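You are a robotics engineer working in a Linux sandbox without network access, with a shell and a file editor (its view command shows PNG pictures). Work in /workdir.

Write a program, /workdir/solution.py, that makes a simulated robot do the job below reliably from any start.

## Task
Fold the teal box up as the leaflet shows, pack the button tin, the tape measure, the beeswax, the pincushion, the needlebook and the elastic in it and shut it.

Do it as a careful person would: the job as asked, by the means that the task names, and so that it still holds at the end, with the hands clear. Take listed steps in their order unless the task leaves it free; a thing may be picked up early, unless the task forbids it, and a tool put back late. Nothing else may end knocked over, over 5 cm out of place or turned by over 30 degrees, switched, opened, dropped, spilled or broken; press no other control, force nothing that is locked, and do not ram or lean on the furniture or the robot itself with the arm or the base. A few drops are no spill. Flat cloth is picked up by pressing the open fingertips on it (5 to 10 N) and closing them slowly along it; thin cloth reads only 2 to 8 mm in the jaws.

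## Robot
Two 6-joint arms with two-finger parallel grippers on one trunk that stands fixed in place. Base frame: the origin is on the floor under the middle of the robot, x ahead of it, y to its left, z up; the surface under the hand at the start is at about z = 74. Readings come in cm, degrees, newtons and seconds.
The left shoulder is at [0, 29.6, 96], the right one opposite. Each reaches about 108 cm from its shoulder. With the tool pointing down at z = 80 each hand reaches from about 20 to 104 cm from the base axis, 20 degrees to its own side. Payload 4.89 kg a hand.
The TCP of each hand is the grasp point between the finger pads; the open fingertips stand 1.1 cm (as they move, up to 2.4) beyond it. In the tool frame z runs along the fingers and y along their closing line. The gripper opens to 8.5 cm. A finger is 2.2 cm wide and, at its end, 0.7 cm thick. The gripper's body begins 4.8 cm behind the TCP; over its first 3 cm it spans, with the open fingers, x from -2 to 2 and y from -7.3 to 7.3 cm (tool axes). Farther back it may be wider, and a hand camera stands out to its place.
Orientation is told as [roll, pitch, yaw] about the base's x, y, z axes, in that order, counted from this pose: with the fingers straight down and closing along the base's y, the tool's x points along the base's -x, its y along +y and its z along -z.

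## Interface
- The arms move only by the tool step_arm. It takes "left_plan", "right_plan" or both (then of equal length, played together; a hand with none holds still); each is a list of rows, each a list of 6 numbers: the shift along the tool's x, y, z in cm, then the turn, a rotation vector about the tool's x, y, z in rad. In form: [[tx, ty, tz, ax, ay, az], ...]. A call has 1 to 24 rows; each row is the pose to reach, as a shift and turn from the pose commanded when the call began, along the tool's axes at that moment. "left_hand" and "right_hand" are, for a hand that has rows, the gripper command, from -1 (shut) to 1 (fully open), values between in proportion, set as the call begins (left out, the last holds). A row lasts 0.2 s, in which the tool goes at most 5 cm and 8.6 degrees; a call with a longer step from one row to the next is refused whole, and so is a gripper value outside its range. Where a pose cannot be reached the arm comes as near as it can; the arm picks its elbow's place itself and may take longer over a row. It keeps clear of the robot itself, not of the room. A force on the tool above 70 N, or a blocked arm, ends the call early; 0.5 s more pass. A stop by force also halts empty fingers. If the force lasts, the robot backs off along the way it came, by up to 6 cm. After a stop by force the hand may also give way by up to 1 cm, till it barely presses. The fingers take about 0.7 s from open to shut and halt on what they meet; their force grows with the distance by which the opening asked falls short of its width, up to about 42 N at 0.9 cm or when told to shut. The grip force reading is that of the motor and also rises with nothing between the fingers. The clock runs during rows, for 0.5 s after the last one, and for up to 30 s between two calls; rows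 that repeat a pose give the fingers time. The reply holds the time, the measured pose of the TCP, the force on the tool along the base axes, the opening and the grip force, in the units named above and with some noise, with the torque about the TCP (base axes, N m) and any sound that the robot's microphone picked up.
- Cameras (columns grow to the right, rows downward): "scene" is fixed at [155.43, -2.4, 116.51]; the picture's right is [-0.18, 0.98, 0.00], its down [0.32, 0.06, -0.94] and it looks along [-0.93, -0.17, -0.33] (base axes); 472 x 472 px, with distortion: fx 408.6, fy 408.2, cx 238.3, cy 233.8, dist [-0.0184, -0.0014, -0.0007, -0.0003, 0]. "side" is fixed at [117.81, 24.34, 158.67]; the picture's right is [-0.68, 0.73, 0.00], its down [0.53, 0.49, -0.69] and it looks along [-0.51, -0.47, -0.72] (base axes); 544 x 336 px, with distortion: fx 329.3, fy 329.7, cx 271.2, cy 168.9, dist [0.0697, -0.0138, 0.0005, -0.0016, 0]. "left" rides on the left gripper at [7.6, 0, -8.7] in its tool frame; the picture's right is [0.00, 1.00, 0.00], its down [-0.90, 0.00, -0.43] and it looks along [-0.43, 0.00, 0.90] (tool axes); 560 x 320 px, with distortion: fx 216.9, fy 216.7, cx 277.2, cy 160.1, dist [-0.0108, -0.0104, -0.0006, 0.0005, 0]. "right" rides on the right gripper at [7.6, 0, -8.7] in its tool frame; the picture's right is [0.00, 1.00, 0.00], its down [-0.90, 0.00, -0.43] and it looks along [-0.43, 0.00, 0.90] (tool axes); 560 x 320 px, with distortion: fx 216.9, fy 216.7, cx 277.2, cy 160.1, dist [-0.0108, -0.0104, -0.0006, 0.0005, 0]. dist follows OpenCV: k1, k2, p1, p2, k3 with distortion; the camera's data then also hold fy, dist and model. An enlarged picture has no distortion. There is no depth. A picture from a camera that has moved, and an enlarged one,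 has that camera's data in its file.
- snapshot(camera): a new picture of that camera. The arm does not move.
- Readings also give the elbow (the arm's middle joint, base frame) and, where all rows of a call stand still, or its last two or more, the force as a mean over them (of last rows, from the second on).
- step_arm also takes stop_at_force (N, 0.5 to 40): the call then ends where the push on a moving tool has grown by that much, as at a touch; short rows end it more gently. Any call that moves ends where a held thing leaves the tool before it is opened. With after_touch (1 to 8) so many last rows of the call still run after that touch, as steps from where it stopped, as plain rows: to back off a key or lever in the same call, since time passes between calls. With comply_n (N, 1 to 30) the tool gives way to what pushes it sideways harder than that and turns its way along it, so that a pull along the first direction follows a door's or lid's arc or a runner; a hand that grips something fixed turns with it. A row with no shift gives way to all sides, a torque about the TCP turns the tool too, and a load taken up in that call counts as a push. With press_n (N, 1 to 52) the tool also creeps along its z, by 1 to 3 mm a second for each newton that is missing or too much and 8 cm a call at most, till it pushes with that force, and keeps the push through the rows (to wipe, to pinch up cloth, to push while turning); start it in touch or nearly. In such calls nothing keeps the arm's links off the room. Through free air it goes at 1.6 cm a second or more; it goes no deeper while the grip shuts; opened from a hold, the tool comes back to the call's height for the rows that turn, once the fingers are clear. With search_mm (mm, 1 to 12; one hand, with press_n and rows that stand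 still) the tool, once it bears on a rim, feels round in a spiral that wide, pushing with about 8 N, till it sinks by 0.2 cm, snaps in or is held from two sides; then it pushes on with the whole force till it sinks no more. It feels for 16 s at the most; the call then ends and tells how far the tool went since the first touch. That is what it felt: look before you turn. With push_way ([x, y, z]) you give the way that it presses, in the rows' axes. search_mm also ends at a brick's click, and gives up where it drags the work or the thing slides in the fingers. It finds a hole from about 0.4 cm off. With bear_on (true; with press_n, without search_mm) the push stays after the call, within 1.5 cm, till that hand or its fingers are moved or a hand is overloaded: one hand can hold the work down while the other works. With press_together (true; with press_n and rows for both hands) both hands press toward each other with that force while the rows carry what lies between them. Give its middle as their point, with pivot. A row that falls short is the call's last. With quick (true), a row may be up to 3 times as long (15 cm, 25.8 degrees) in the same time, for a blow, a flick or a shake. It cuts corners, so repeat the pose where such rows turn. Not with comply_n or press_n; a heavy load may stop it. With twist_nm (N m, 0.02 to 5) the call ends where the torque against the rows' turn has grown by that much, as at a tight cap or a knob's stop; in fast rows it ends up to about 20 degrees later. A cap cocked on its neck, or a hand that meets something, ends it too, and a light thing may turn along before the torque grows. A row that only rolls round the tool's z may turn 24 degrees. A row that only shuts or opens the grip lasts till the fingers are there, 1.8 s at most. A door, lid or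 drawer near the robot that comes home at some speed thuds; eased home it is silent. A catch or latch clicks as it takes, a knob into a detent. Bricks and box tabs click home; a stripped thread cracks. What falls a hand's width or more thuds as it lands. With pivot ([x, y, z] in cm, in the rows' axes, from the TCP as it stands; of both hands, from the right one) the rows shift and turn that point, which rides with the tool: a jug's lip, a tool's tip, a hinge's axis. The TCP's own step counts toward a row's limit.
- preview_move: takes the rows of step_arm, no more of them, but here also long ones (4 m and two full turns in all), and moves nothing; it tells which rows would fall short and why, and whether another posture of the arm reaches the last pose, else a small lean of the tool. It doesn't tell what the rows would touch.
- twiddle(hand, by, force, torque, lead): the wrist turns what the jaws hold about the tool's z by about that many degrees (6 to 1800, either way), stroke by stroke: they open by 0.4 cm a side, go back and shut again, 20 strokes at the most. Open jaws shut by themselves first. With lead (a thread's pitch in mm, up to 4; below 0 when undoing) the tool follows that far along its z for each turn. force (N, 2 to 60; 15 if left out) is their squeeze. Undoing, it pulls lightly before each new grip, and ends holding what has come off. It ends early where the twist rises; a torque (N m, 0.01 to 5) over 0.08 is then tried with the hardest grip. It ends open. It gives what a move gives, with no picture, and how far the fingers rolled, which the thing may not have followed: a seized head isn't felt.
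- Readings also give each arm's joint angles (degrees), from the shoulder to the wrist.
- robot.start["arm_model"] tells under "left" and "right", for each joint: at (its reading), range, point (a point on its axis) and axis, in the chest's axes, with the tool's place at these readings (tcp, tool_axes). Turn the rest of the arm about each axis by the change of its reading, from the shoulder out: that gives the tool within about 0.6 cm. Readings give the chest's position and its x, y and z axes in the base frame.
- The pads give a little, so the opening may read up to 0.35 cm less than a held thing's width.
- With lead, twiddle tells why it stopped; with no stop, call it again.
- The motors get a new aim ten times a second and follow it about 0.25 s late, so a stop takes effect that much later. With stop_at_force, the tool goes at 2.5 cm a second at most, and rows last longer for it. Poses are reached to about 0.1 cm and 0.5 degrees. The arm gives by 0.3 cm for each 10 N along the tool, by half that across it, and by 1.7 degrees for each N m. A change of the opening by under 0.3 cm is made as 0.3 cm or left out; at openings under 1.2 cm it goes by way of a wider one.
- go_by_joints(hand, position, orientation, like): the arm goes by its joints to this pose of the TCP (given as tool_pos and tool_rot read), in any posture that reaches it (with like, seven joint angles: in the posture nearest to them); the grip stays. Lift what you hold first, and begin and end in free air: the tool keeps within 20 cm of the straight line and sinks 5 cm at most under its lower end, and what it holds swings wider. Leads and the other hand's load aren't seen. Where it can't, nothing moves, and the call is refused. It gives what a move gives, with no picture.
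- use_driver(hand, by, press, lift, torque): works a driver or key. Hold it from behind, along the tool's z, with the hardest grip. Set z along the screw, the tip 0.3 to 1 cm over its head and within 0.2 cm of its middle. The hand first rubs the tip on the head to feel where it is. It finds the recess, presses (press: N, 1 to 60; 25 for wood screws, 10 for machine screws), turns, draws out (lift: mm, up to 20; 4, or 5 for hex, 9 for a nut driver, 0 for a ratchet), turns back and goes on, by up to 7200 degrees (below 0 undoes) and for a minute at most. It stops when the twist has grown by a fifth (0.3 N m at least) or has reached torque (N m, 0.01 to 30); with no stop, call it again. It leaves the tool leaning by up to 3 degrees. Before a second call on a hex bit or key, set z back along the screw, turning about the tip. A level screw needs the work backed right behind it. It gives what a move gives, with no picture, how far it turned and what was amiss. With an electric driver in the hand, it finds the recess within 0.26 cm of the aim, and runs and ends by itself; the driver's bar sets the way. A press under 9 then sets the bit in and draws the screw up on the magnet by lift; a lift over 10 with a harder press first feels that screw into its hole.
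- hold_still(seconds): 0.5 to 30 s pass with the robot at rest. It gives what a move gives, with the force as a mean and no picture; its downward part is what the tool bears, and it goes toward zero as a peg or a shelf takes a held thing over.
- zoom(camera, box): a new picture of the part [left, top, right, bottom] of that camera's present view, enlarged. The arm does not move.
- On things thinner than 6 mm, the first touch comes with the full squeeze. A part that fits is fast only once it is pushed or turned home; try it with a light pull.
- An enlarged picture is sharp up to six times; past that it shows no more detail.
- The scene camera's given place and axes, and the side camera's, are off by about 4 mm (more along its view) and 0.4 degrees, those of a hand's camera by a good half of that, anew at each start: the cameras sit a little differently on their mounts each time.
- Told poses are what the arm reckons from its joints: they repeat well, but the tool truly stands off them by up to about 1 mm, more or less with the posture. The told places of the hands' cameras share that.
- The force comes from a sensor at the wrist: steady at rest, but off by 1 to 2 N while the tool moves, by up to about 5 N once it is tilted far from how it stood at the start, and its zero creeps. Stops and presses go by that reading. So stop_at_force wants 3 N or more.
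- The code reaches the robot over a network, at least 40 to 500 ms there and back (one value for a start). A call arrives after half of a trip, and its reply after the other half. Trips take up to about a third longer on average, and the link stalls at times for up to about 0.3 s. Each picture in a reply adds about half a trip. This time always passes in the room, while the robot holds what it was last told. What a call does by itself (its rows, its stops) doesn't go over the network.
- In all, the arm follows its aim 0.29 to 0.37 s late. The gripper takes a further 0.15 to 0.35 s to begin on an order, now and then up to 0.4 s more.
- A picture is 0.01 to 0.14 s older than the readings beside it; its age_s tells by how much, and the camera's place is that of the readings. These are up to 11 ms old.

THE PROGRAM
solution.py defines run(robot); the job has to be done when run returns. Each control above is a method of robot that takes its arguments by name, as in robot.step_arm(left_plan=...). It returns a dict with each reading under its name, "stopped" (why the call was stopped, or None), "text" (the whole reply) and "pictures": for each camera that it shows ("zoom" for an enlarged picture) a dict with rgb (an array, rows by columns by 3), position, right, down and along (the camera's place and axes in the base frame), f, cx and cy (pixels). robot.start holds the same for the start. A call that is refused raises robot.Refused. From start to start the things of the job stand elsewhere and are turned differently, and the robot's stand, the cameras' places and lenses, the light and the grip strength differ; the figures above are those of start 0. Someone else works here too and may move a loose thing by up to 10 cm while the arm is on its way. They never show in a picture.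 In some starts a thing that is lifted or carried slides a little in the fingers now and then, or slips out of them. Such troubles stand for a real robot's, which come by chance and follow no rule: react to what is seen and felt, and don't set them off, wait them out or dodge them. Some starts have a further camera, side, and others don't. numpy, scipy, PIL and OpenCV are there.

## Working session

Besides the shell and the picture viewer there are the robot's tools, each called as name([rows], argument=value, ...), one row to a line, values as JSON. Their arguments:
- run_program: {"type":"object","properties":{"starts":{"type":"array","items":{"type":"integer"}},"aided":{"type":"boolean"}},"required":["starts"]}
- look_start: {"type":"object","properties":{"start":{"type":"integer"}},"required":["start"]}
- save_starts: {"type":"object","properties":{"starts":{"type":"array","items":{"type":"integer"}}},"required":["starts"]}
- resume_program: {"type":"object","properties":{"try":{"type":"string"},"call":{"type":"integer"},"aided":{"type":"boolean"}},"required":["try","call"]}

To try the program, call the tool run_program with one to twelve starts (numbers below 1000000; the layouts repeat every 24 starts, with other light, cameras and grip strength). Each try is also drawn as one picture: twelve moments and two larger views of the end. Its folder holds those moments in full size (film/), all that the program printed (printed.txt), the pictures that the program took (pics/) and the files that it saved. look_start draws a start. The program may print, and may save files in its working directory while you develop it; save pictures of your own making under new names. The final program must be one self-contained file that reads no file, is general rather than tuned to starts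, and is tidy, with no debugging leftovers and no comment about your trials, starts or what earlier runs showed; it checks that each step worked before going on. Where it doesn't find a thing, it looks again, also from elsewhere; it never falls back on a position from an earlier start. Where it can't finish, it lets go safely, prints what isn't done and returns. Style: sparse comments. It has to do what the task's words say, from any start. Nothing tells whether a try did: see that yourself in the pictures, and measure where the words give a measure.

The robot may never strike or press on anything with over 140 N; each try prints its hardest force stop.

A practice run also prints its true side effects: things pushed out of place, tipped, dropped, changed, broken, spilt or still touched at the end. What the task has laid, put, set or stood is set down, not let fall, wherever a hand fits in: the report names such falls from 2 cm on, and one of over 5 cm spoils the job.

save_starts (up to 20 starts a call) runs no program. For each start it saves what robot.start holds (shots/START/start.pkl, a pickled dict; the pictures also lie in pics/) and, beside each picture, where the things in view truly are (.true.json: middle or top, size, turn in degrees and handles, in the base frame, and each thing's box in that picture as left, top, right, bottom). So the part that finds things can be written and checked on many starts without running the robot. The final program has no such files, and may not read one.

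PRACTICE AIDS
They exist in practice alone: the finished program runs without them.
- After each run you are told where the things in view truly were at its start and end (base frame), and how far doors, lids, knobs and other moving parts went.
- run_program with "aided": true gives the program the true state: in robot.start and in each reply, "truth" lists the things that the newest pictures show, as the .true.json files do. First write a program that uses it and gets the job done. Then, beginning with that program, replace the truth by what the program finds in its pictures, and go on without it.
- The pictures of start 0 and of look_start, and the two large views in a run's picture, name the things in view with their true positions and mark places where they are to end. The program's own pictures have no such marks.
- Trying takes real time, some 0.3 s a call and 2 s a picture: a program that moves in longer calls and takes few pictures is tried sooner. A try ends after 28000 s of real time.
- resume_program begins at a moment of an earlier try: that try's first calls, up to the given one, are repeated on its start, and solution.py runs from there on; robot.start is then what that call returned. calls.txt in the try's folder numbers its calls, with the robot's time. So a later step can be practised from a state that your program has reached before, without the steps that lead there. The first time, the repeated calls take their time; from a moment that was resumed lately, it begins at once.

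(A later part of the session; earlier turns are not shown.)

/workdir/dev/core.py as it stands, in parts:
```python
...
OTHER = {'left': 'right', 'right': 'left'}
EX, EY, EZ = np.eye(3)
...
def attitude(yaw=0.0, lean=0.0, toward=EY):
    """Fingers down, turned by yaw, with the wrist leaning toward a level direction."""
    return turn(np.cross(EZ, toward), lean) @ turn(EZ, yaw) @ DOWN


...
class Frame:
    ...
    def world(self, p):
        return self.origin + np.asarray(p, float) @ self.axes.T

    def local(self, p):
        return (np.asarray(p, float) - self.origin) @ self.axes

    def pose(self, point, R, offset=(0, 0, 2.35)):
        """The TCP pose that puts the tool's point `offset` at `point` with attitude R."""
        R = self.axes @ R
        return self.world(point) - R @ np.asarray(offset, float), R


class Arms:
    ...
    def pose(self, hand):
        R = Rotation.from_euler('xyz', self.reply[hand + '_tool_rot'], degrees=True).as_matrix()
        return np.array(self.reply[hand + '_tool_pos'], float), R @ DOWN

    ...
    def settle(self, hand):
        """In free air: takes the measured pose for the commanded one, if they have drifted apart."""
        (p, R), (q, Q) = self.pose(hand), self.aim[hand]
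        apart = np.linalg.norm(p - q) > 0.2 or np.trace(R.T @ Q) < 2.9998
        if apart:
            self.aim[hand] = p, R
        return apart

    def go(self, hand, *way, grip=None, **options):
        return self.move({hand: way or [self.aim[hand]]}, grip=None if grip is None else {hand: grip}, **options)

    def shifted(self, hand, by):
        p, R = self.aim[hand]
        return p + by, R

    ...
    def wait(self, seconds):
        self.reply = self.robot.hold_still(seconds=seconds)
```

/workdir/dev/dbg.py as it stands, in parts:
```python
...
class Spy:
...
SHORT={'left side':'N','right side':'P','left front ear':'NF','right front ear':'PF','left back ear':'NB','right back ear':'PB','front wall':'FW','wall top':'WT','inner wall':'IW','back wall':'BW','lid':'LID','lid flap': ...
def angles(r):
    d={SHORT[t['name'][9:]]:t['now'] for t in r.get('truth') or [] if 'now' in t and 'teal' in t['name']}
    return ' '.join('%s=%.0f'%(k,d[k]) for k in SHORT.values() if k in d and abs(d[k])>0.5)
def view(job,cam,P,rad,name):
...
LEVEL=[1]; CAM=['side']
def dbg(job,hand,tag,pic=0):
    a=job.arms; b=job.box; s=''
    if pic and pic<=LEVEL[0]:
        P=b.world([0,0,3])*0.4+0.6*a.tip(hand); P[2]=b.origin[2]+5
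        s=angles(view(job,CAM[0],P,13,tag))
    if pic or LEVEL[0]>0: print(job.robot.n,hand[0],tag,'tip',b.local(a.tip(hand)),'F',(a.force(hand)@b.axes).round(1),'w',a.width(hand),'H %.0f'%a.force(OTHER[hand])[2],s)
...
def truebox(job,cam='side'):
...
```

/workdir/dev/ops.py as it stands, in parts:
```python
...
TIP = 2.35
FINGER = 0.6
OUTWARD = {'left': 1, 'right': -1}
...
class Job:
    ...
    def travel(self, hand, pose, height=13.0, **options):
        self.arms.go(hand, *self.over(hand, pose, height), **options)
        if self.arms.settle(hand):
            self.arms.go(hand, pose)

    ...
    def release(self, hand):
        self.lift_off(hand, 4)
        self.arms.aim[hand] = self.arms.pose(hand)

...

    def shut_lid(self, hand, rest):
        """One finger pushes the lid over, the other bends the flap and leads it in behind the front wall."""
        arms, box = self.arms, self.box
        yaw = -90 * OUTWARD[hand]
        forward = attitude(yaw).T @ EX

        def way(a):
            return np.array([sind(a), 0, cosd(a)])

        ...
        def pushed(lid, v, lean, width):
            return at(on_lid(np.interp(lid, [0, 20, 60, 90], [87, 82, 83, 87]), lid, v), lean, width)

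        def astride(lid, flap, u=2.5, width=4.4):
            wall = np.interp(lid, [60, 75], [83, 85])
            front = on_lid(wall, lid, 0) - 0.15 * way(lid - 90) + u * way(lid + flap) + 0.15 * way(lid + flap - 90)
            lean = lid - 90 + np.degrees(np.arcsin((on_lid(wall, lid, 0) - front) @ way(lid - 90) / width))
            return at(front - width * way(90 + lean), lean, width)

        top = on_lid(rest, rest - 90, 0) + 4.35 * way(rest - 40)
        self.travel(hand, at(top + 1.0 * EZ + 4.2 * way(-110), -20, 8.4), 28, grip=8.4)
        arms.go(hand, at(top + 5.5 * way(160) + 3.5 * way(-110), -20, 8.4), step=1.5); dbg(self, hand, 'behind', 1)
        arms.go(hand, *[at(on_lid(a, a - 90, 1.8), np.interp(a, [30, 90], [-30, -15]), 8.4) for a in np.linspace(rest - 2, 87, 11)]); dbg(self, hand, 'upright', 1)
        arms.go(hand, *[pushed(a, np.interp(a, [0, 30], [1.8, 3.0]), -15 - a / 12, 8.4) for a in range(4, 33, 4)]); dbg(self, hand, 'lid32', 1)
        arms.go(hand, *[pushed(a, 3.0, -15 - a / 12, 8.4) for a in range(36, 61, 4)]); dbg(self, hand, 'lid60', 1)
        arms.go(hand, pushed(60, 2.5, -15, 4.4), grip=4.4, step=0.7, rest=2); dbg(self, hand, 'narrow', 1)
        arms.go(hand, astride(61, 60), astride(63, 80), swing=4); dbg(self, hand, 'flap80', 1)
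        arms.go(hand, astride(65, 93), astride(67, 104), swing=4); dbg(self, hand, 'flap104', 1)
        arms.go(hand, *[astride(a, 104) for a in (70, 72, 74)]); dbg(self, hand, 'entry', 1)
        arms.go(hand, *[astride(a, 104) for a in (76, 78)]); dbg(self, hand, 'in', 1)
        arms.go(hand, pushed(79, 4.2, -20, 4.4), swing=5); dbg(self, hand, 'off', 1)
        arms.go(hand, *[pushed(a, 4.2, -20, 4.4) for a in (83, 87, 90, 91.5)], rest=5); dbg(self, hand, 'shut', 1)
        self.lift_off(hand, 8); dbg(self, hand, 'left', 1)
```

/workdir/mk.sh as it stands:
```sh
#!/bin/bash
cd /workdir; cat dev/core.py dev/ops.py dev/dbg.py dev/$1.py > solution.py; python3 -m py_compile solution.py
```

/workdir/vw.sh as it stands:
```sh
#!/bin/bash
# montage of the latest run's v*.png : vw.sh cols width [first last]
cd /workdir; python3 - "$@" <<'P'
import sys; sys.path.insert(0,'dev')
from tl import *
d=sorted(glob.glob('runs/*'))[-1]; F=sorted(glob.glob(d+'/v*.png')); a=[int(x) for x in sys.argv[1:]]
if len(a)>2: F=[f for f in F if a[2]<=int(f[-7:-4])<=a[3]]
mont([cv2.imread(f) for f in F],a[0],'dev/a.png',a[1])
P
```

resume_program(try="runs/035_start14", call=205, aided=true)

```text
start 14: the program ran to its end; ended at 424 s after 33 calls; force stops 0; side effects: none; picture: runs/037_start14/film.png
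truly, at the start (base frame, cm): teal box middle [64.0, -13.4, 74.3], turned 78.0 degrees; button tin middle [102.0, -31.0, 75.9], turned -180.0 degrees; teal box inside top [63.9, -13.4, 74.4], turned 78.0 degrees; tape measure middle [93.0, -22.0, 75.8], turned -180.0 degrees; beeswax middle [102.0, -13.0, 75.8], turned -180.0 degrees; pincushion middle [93.0, -31.0, 75.9], turned -180.0 degrees; needlebook middle [102.0, -22.0, 75.8], turned -176.0 degrees; elastic middle [93.0, -13.0, 75.8], turned 177.0 degrees; helicopter leaflet middle [48.0, -48.9, 87.3], turned 0.0 degrees; lower rotor middle [62.5, -62.3, 74.7], turned 0.0 degrees; teal box right back ear middle [55.5, 0.9, 74.3], turned to 0.0 degrees (shut 90.0, open 0.0); helicopter frame middle [56.5, -68.5, 75.8], turned 0.0 degrees; teal box left side middle [61.5, -25.5, 74.3], turned to 0.0 degrees (shut 90.0, open 0.0); teal box right lid wing middle [44.4, 2.2, 74.3], turned to 0.0 degrees (shut 90.0, open 0.0); teal box right side middle [66.6, -1.4, 74.3], turned to 0.0 degrees (shut 90.0, open 0.0); teal box left back ear middle [50.5, -23.1, 74.3], turned to 0.0 degrees (shut 90.0, open 0.0)
truly, at the end (base frame, cm): teal box middle [57.6, -6.3, 74.3], turned 87.0 degrees; button tin middle [102.0, -31.0, 75.9], turned -180.0 degrees; teal box inside top [57.4, -6.3, 74.4], turned 87.0 degrees; tape measure middle [93.0, -22.0, 75.8], turned -180.0 degrees; beeswax middle [102.0, -13.0, 75.8], turned -180.0 degrees; pincushion middle [93.0, -31.0, 75.9], turned -180.0 degrees; needlebook middle [102.0, -22.0, 75.8], turned -176.0 degrees; elastic middle [93.0, -13.0, 75.8], turned 177.0 degrees; teal box lid flap middle [49.2, -5.9, 95.9], turned to 41.9 degrees (shut 90.0, open 0.0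); teal box left lid wing middle [48.2, -15.1, 86.4], turned to 89.7 degrees (shut 90.0, open 0.0); teal box right lid wing middle [49.0, 3.1, 86.4], turned to 95.6 degrees (shut 90.0, open 0.0); teal box right side middle [58.0, 3.4, 76.9], turned to 89.3 degrees (shut 90.0, open 0.0); teal box lid middle [46.5, -5.8, 86.4], turned to 48.8 degrees (shut 90.0, open 0.0); teal box left side middle [57.1, -16.0, 76.9], turned to 89.3 degrees (shut 90.0, open 0.0); teal box right back ear middle [49.5, 0.8, 77.0], turned to 88.4 degrees (shut 90.0, open 0.0); teal box wall top middle [65.9, -6.7, 79.6], turned to 90.9 degrees (shut 90.0, open 0.0)
truly, parts that move: teal box right back ear turns from 90 (shut) to 0 (open) degrees: 0 at the start, 0 to 88.4 on the way, 88.4 at the end; teal box left side turns from 90 (shut) to 0 (open) degrees: 0 at the start, 0 to 89.3 on the way, 89.3 at the end; teal box right lid wing turns from 90 (shut) to 0 (open) degrees: 0 at the start, 0 to 96.8 on the way, 95.6 at the end; teal box right side turns from 90 (shut) to 0 (open) degrees: 0 at the start, 0 to 89.3 on the way, 89.3 at the end; teal box left back ear turns from 90 (shut) to 0 (open) degrees: 0 at the start, 0 to 92 on the way, 92 at the end; teal box wall top turns from 90 (shut) to 0 (open) degrees: 90.3 at the start, 90.3 to 90.9 on the way, 90.9 at the end; teal box left lid wing turns from 90 (shut) to 0 (open) degrees: 89.7 at the start, 89.7 to 89.7 on the way, 89.7 at the end; teal box front wall turns from 90 (shut) to 0 (open) degrees: 89.5 at the start, 89.5 to 89.5 on the way, 89.5 at the end
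209 r behind tip [-25.71   0.07   8.24] F [-0.7 -1.6  0.6] w 8.45 H 22 P=89 FW=90 WT=90 IW=89 LID=-1 FL=55 NW=90 PW=97
211 r upright tip [-5.39 -0.   19.87] F [-1.  -0.9 -0.4] w 8.45 H 22 P=89 FW=90 WT=90 IW=89 LID=7 FL=50 NW=90 PW=97
213 r lid32 tip [ 1.9  -0.03 16.86] F [-1.  -1.1  1.1] w 8.48 H 21 P=89 FW=90 WT=90 IW=89 LID=28 FL=50 NW=90 PW=97
215 r lid60 tip [ 6.53 -0.05 12.52] F [-0.4 -0.7  0.8] w 8.45 H 22 P=89 FW=90 WT=90 IW=89 LID=58 FL=50 NW=90 PW=97
217 r narrow tip [ 4.76 -0.08 12.87] F [-0.1 -0.7  0.6] w 4.49 H 21 P=89 FW=90 WT=90 IW=89 LID=58 FL=50 NW=90 PW=97
219 r flap80 tip [ 4.82 -0.11 11.07] F [ 1.9 -1.1  2.1] w 4.52 H 22 P=89 FW=90 WT=90 IW=89 LID=72 FL=65 NW=90 PW=97
221 r flap104 tip [4.35 0.   9.69] F [ 4.  -0.8  2.2] w 4.55 H 22 P=89 NF=90 FW=90 WT=90 IW=89 LID=75 FL=78 PW=96
223 r entry tip [4.86 0.01 8.24] F [ 3.  -1.   5.8] w 4.52 H 21 P=89 NF=90 FW=90 WT=91 IW=89 LID=79 FL=78 PW=96
225 r in tip [ 5.15 -0.05  7.69] F [ 4.4 -1.5 15.5] w 4.75 H 21 P=89 NF=90 FW=90 WT=91 IW=89 LID=79 FL=77 PW=96
 ! 226 ['stopped in row 5 (right hand): the held thing left the tool; the commanded pose is now the measured one']
227 r off tip [ 4.93 -0.02  7.58] F [-0.2 -1.   0.5] w 5.28 H 22 P=89 NF=90 FW=90 WT=91 IW=89 LID=81 FL=51 PW=96
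229 r shut tip [ 5.22 -0.05  6.1 ] F [-3.4 -0.7  4.8] w 4.85 H 21 P=89 NF=90 FW=90 WT=91 IW=88 LID=86 FL=20 PW=96
231 r left tip [ 5.33 -0.07 13.8 ] F [ 0.3 -0.9 -0.9] w 4.46 H 22 P=89 NF=90 FW=90 WT=91 IW=88 LID=84 FL=40 PW=96
232 BOX [57.64 -6.21] -2.7 tilt 0 P=89 NF=90 FW=90 WT=91 IW=88 LID=84 FL=40 PW=96
237 BOX [57.57 -6.27] -2.7 tilt 0 N=89 P=89 NF=90 PB=88 LID=49 FL=42 NW=90 PW=96
```

```bash
cd /workdir && ./vw.sh 4 400 212 250
```

```text
(no output)
```

View /workdir/dev/a.png

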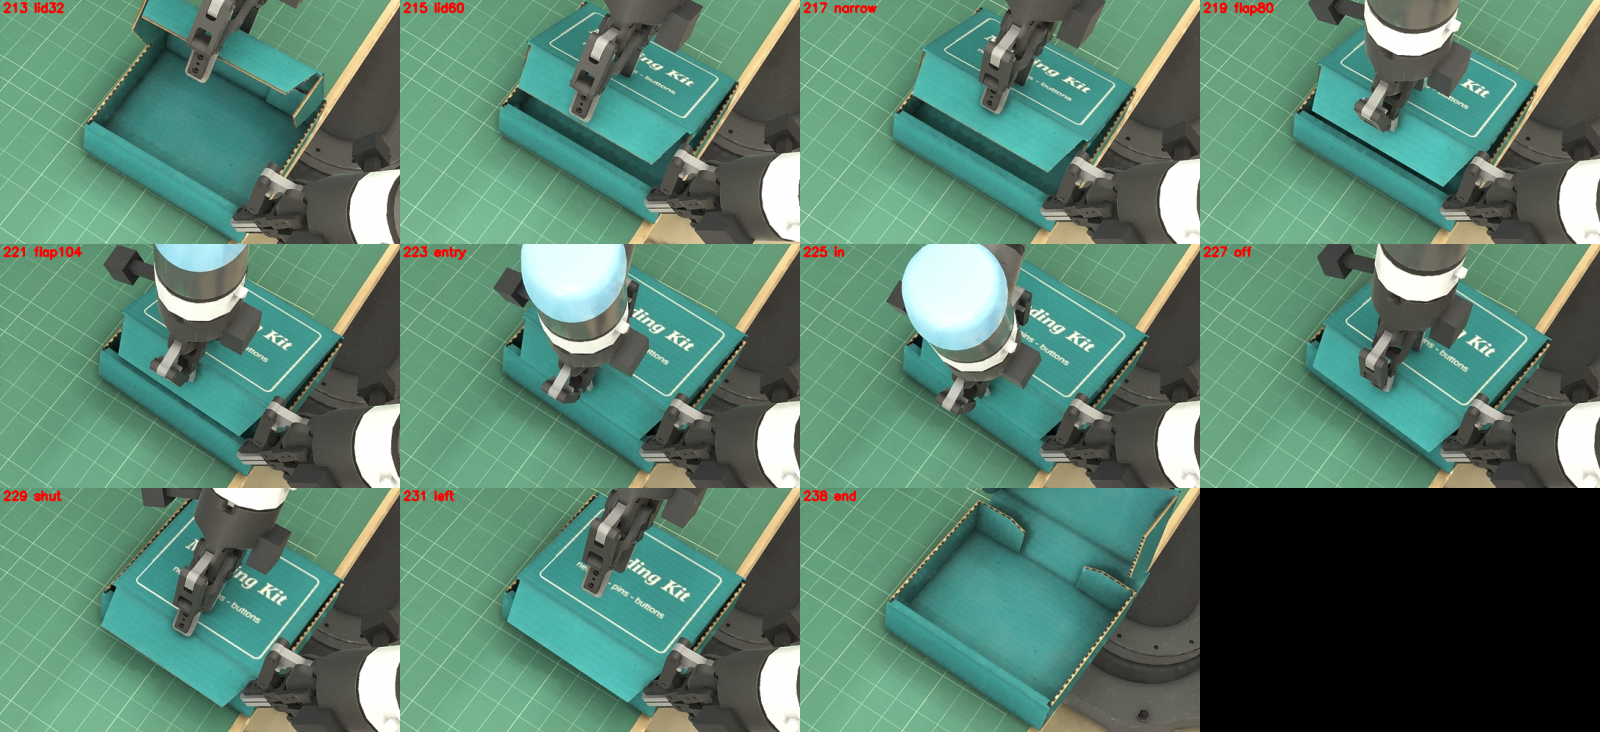

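```bash
cd /workdir && python3 - <<'E'
s=open('dev/ops.py').read()
s=s.replace("np.interp(lid, [0, 20, 60, 90], [87, 82, 83, 87])","np.interp(lid, [0, 20], [87, 89])").replace("wall = np.interp(lid, [60, 75], [83, 85])","wall = 88")
s=s.replace("u=2.5, width=4.4","u=2.9, width=4.4")
s=s.replace("""        arms.go(hand, pushed(60, 2.5, -15, 4.4)""","""        self.back_up(OTHER[hand])
        arms.go(hand, pushed(60, 2.5, -15, 4.4)""")
s=s.replace("    def shut_lid(","""    def back_up(self, hand):
        \"\"\"Moves a hand from the front corner round to the back wall, as a stop.\"\"\"
        arms, box, s = self.arms, self.box, OUTWARD[hand]
        self.release(hand)
        R = attitude(-90 * s, 30, -EX)
        nail = attitude(-90 * s).T @ EX * FINGER + [0, 0, TIP]
        arms.go(hand, box.pose([6, 15 * s, 12], attitude(0, 25, s * EY)), box.pose([-14, 14 * s, 11], R), box.pose([-12, 0, 7], R))
        arms.settle(hand)
        arms.go(hand, box.pose([-10.5, 0, 4.0], R, nail), box.pose([-8.8, 0, 4.0], R, nail), step=1); dbg(self, hand, 'stop', 1)

    def shut_lid(""")
open('dev/ops.py','w').write(s)
s=open('dev/dbg.py').read()
s=s.replace("        s=angles(view(job,CAM[0],P,13,tag))","        r=view(job,CAM[0],P,13,tag); s=angles(r,ONLY)+''.join(' %s@%s'%(t['name'][9:],b.local(t['pivot']).round(1)) for t in r['truth'] if t['name'][9:] in PIVS)")
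s=s.replace("def angles(r):","ONLY=[]; PIVS=[]\ndef angles(r,only=None):").replace("if k in d and abs(d[k])>0.5)","if k in d and abs(d[k])>0.5 and (not only or k in only))")
open('dev/dbg.py','w').write(s)
E
cat > dev/x3.py <<'E'
def run(robot):
    job=Job(Spy(robot,205)); arms=job.arms; LEVEL[0]=1; ONLY[:]=['BW','LID','FL','NW','PW']; PIVS[:]=['lid flap','front wall']
    job.box=box=Frame([58.22,-6.76,74.07],0.3)
    job.shut_lid('right',28); truebox(job)
    arms.go('left',arms.shifted('left',-2*EX)); job.travel('left',box.pose([-10,25,20],attitude(0))); job.travel('right',box.pose([0,-15,25],attitude(0)),25)
    arms.wait(20); truebox(job); view(job,'side',box.world([0,0,3]),13,'end')
E
./mk.sh x3
```

```text
(no output)
```

resume_program(try="runs/035_start14", call=205, aided=true)

```text
start 14: the program ran to its end; ended at 435 s after 37 calls; force stops 0; side effects: none; picture: runs/038_start14/film.png
truly, at the start (base frame, cm): teal box middle [64.0, -13.4, 74.3], turned 78.0 degrees; button tin middle [102.0, -31.0, 75.9], turned -180.0 degrees; teal box inside top [63.9, -13.4, 74.4], turned 78.0 degrees; tape measure middle [93.0, -22.0, 75.8], turned -180.0 degrees; beeswax middle [102.0, -13.0, 75.8], turned -180.0 degrees; pincushion middle [93.0, -31.0, 75.9], turned -180.0 degrees; needlebook middle [102.0, -22.0, 75.8], turned -176.0 degrees; elastic middle [93.0, -13.0, 75.8], turned 177.0 degrees; helicopter leaflet middle [48.0, -48.9, 87.3], turned 0.0 degrees; lower rotor middle [62.5, -62.3, 74.7], turned 0.0 degrees; teal box right back ear middle [55.5, 0.9, 74.3], turned to 0.0 degrees (shut 90.0, open 0.0); helicopter frame middle [56.5, -68.5, 75.8], turned 0.0 degrees; teal box left side middle [61.5, -25.5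, 74.3], turned to 0.0 degrees (shut 90.0, open 0.0); teal box right lid wing middle [44.4, 2.2, 74.3], turned to 0.0 degrees (shut 90.0, open 0.0); teal box right side middle [66.6, -1.4, 74.3], turned to 0.0 degrees (shut 90.0, open 0.0); teal box left back ear middle [50.5, -23.1, 74.3], turned to 0.0 degrees (shut 90.0, open 0.0)
truly, at the end (base frame, cm): teal box middle [58.7, -6.9, 74.3], turned 90.0 degrees; button tin middle [102.0, -31.0, 75.9], turned -180.0 degrees; teal box inside top [58.6, -6.9, 74.4], turned 90.0 degrees; tape measure middle [93.0, -22.0, 75.8], turned -180.0 degrees; beeswax middle [102.0, -13.0, 75.8], turned -180.0 degrees; pincushion middle [93.0, -31.0, 75.9], turned -180.0 degrees; needlebook middle [102.0, -22.0, 75.8], turned -176.0 degrees; elastic middle [93.0, -13.0, 75.8], turned 177.0 degrees; teal box left lid wing middle [58.3, -16.1, 77.2], turned to 89.7 degrees (shut 90.0, open 0.0); teal box left side middle [58.8, -16.5, 76.9], turned to 89.7 degrees (shut 90.0, open 0.0); teal box lid middle [58.0, -6.9, 79.2], turned to 94.5 degrees (shut 90.0, open 0.0); teal box right back ear middle [50.4, -0.2, 76.9], turned to 89.6 degrees (shut 90.0, open 0.0); teal box right side middle [58.7, 2.8, 76.9], turned to 89.7 degrees (shut 90.0, open 0.0); teal box right lid wing middle [58.3, 2.1, 77.2], turned to 96.0 degrees (shut 90.0, open 0.0); teal box wall top middle [67.1, -6.8, 79.6], turned to 90.7 degrees (shut 90.0, open 0.0); teal box back wall middle [50.0, -6.9, 76.9], turned to 87.8 degrees (shut 90.0, open 0.0)
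truly, parts that move: teal box right back ear turns from 90 (shut) to 0 (open) degrees: 0 at the start, 0 to 90.3 on the way, 89.6 at the end; teal box left side turns from 90 (shut) to 0 (open) degrees: 0 at the start, 0 to 89.7 on the way, 89.7 at the end; teal box right lid wing turns from 90 (shut) to 0 (open) degrees: 0 at the start, 0 to 96.8 on the way, 96 at the end; teal box right side turns from 90 (shut) to 0 (open) degrees: 0 at the start, 0 to 89.7 on the way, 89.7 at the end; teal box left back ear turns from 90 (shut) to 0 (open) degrees: 0 at the start, 0 to 92 on the way, 89.6 at the end; teal box wall top turns from 90 (shut) to 0 (open) degrees: 90.3 at the start, 90.3 to 90.7 on the way, 90.7 at the end; teal box left lid wing turns from 90 (shut) to 0 (open) degrees: 89.7 at the start, 89.7 to 89.7 on the way, 89.7 at the end; teal box front wall turns from 90 (shut) to 0 (open) degrees: 89.5 at the start, 89.4 to 89.5 on the way, 89.5 at the end
209 r behind tip [-25.71   0.07   8.24] F [-0.7 -1.6  0.6] w 8.45 H 22 LID=-1 FL=55 NW=90 PW=97 lid flap@[-27.9   0.2  10.3] front wall@[8.6 0.  0.3]
211 r upright tip [-5.41 -0.03 19.87] F [-0.7 -0.7  0. ] w 8.45 H 22 LID=7 FL=50 NW=90 PW=97 lid flap@[-9.7  0.3 22. ] front wall@[8.6 0.  0.3]
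213 r lid32 tip [ 2.55 -0.05 16.93] F [-1.2 -0.5  0.6] w 8.48 H 21 LID=31 FL=50 NW=90 PW=97 lid flap@[-0.1  0.1 19.5] front wall@[8.7 0.  0.2]
215 r lid60 tip [ 7.12 -0.06 12.56] F [-0.9 -0.7  0.5] w 8.48 H 22 LID=59 FL=50 NW=90 PW=97 lid flap@[ 5.5  0.1 13.7] front wall@[8.7 0.  0.2]
219 l stop tip [-9.28 -0.09  3.68] F [-1.   0.   0.8] w 0.0 H 0 BW=90 LID=59 FL=50 lid flap@[ 5.7  0.  13.8] front wall@[9.  0.  0.2]
221 r narrow tip [ 5.39 -0.05 12.83] F [ 0.3 -0.7  0.1] w 4.49 H 1 BW=90 LID=58 FL=50 NW=90 PW=97 lid flap@[ 6.1  0.  14. ]
223 r flap80 tip [ 5.55 -0.07 11.01] F [ 2.6 -0.   1.9] w 4.52 H 1 BW=90 LID=66 FL=71 lid flap@[ 6.5  0.  11.9] front wall@[8.8 0.  0.2]
225 r flap104 tip [ 4.89 -0.1   9.59] F [ 5.2 -1.1  2.5] w 4.59 H 1 BW=89 LID=71 FL=100 lid flap@[ 6.8 -0.1 10.9] front wall@[8.8 0.  0.2]
227 r entry tip [ 5.26 -0.1   7.92] F [3.7 0.6 2.3] w 4.55 H 2 BW=90 LID=78 FL=101 lid flap@[ 7.4 -0.1  9. ] front wall@[ 8.8 -0.1  0.2]
229 r in tip [ 5.4  -0.1   6.92] F [ 4.  -0.7  1.7] w 4.55 H 0 BW=89 LID=82 FL=101 lid flap@[ 7.5 -0.1  7.9] front wall@[ 8.8 -0.1  0.2]
231 r off tip [ 5.35 -0.07  8.46] F [ 0.2 -1.  -0.6] w 4.29 H 0 BW=87 LID=83 FL=92 lid flap@[ 7.6 -0.1  8.3] front wall@[ 9.2 -0.1  0.2]
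233 r shut tip [ 5.6  -0.08  5.89] F [-0.5 -1.5  3.1] w 4.29 H 0 BW=88 LID=94 FL=85 lid flap@[ 8.  -0.1  4.8] front wall@[ 9.2 -0.1  0.2]
235 r left tip [ 5.61 -0.11 13.84] F [ 0.3 -0.9 -0.5] w 4.29 H 0 BW=88 LID=94 FL=85 lid flap@[ 8.  -0.1  4.8] front wall@[ 9.2 -0.1  0.2]
236 BOX [58.73 -6.87] 0.3 tilt 0 NB=90 PB=90 FW=90 WT=91 IW=89 BW=88 LID=94 FL=85
241 BOX [58.73 -6.87] 0.3 tilt 0 N=90 P=90 NF=90 NB=90 PB=90 LID=94 NW=90 PW=96
```

```bash
cd /workdir && ./vw.sh 4 400 216 260
```

```text
(no output)
```

View /workdir/dev/a.png

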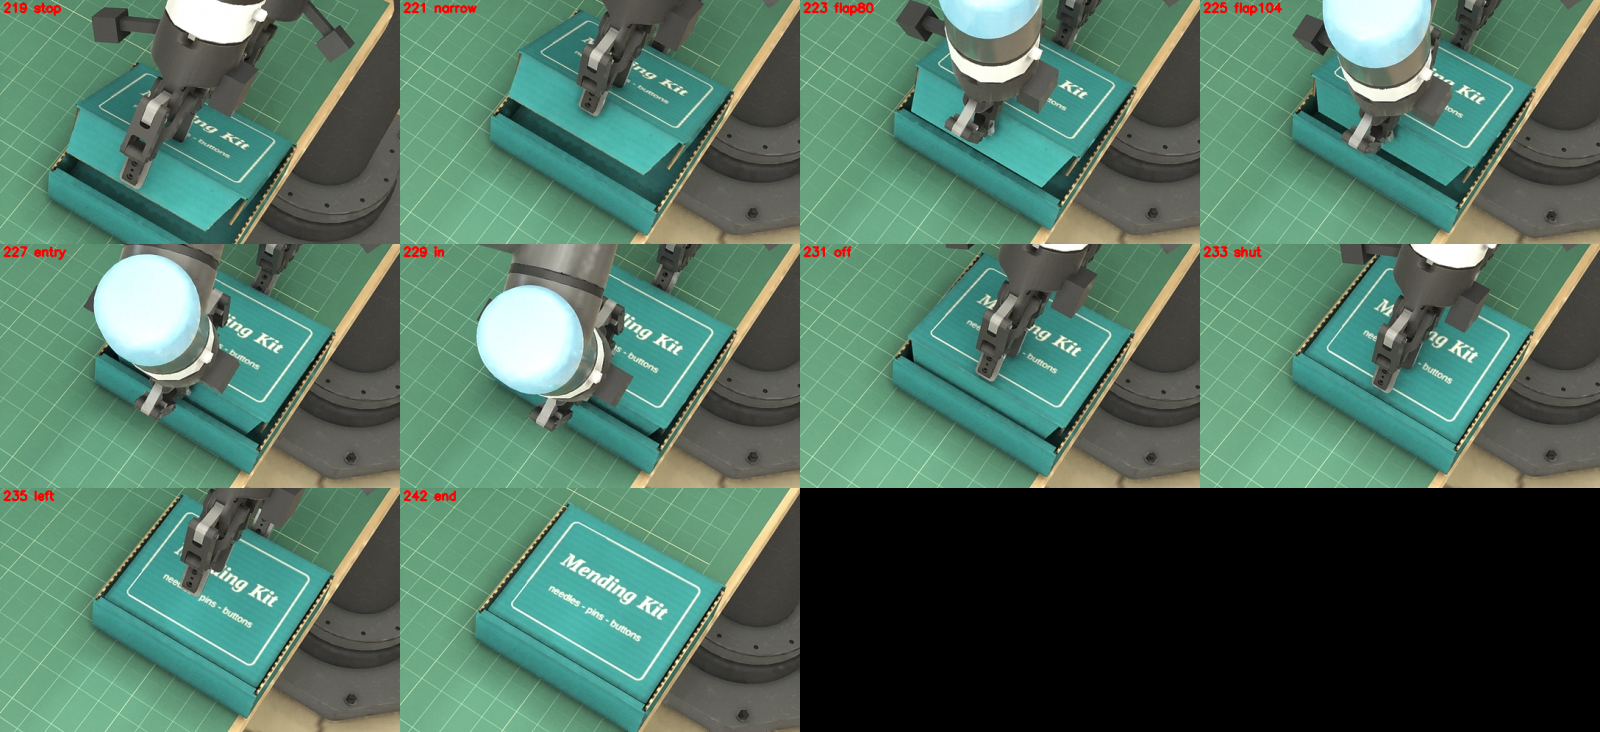

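```bash
cd /workdir && ls && wc -l dev/*.py && cat mk.sh vw.sh
```

```text
__pycache__
dev
mk.sh
pics
runs
shots
solution.py
start0
vw.sh
  129 dev/core.py
   49 dev/dbg.py
   30 dev/e1.py
   32 dev/e2.py
   27 dev/e3.py
   27 dev/e4.py
   14 dev/geo.py
   22 dev/k1.py
   19 dev/k2.py
   48 dev/kin.py
   78 dev/lib.py
   19 dev/mont.py
  240 dev/ops.py
   11 dev/room.py
   22 dev/tl.py
    9 dev/x1.py
    8 dev/x2.py
    6 dev/x3.py
   15 dev/x4.py
  805 total
#!/bin/bash
cd /workdir; cat dev/core.py dev/ops.py dev/dbg.py dev/$1.py > solution.py; python3 -m py_compile solution.py
#!/bin/bash
# montage of the latest run's v*.png : vw.sh cols width [first last]
cd /workdir; python3 - "$@" <<'P'
import sys; sys.path.insert(0,'dev')
from tl import *
d=sorted(glob.glob('runs/*'))[-1]; F=sorted(glob.glob(d+'/v*.png')); a=[int(x) for x in sys.argv[1:]]
if len(a)>2: F=[f for f in F if a[2]<=int(f[-7:-4])<=a[3]]
mont([cv2.imread(f) for f in F],a[0],'dev/a.png',a[1])
P
```

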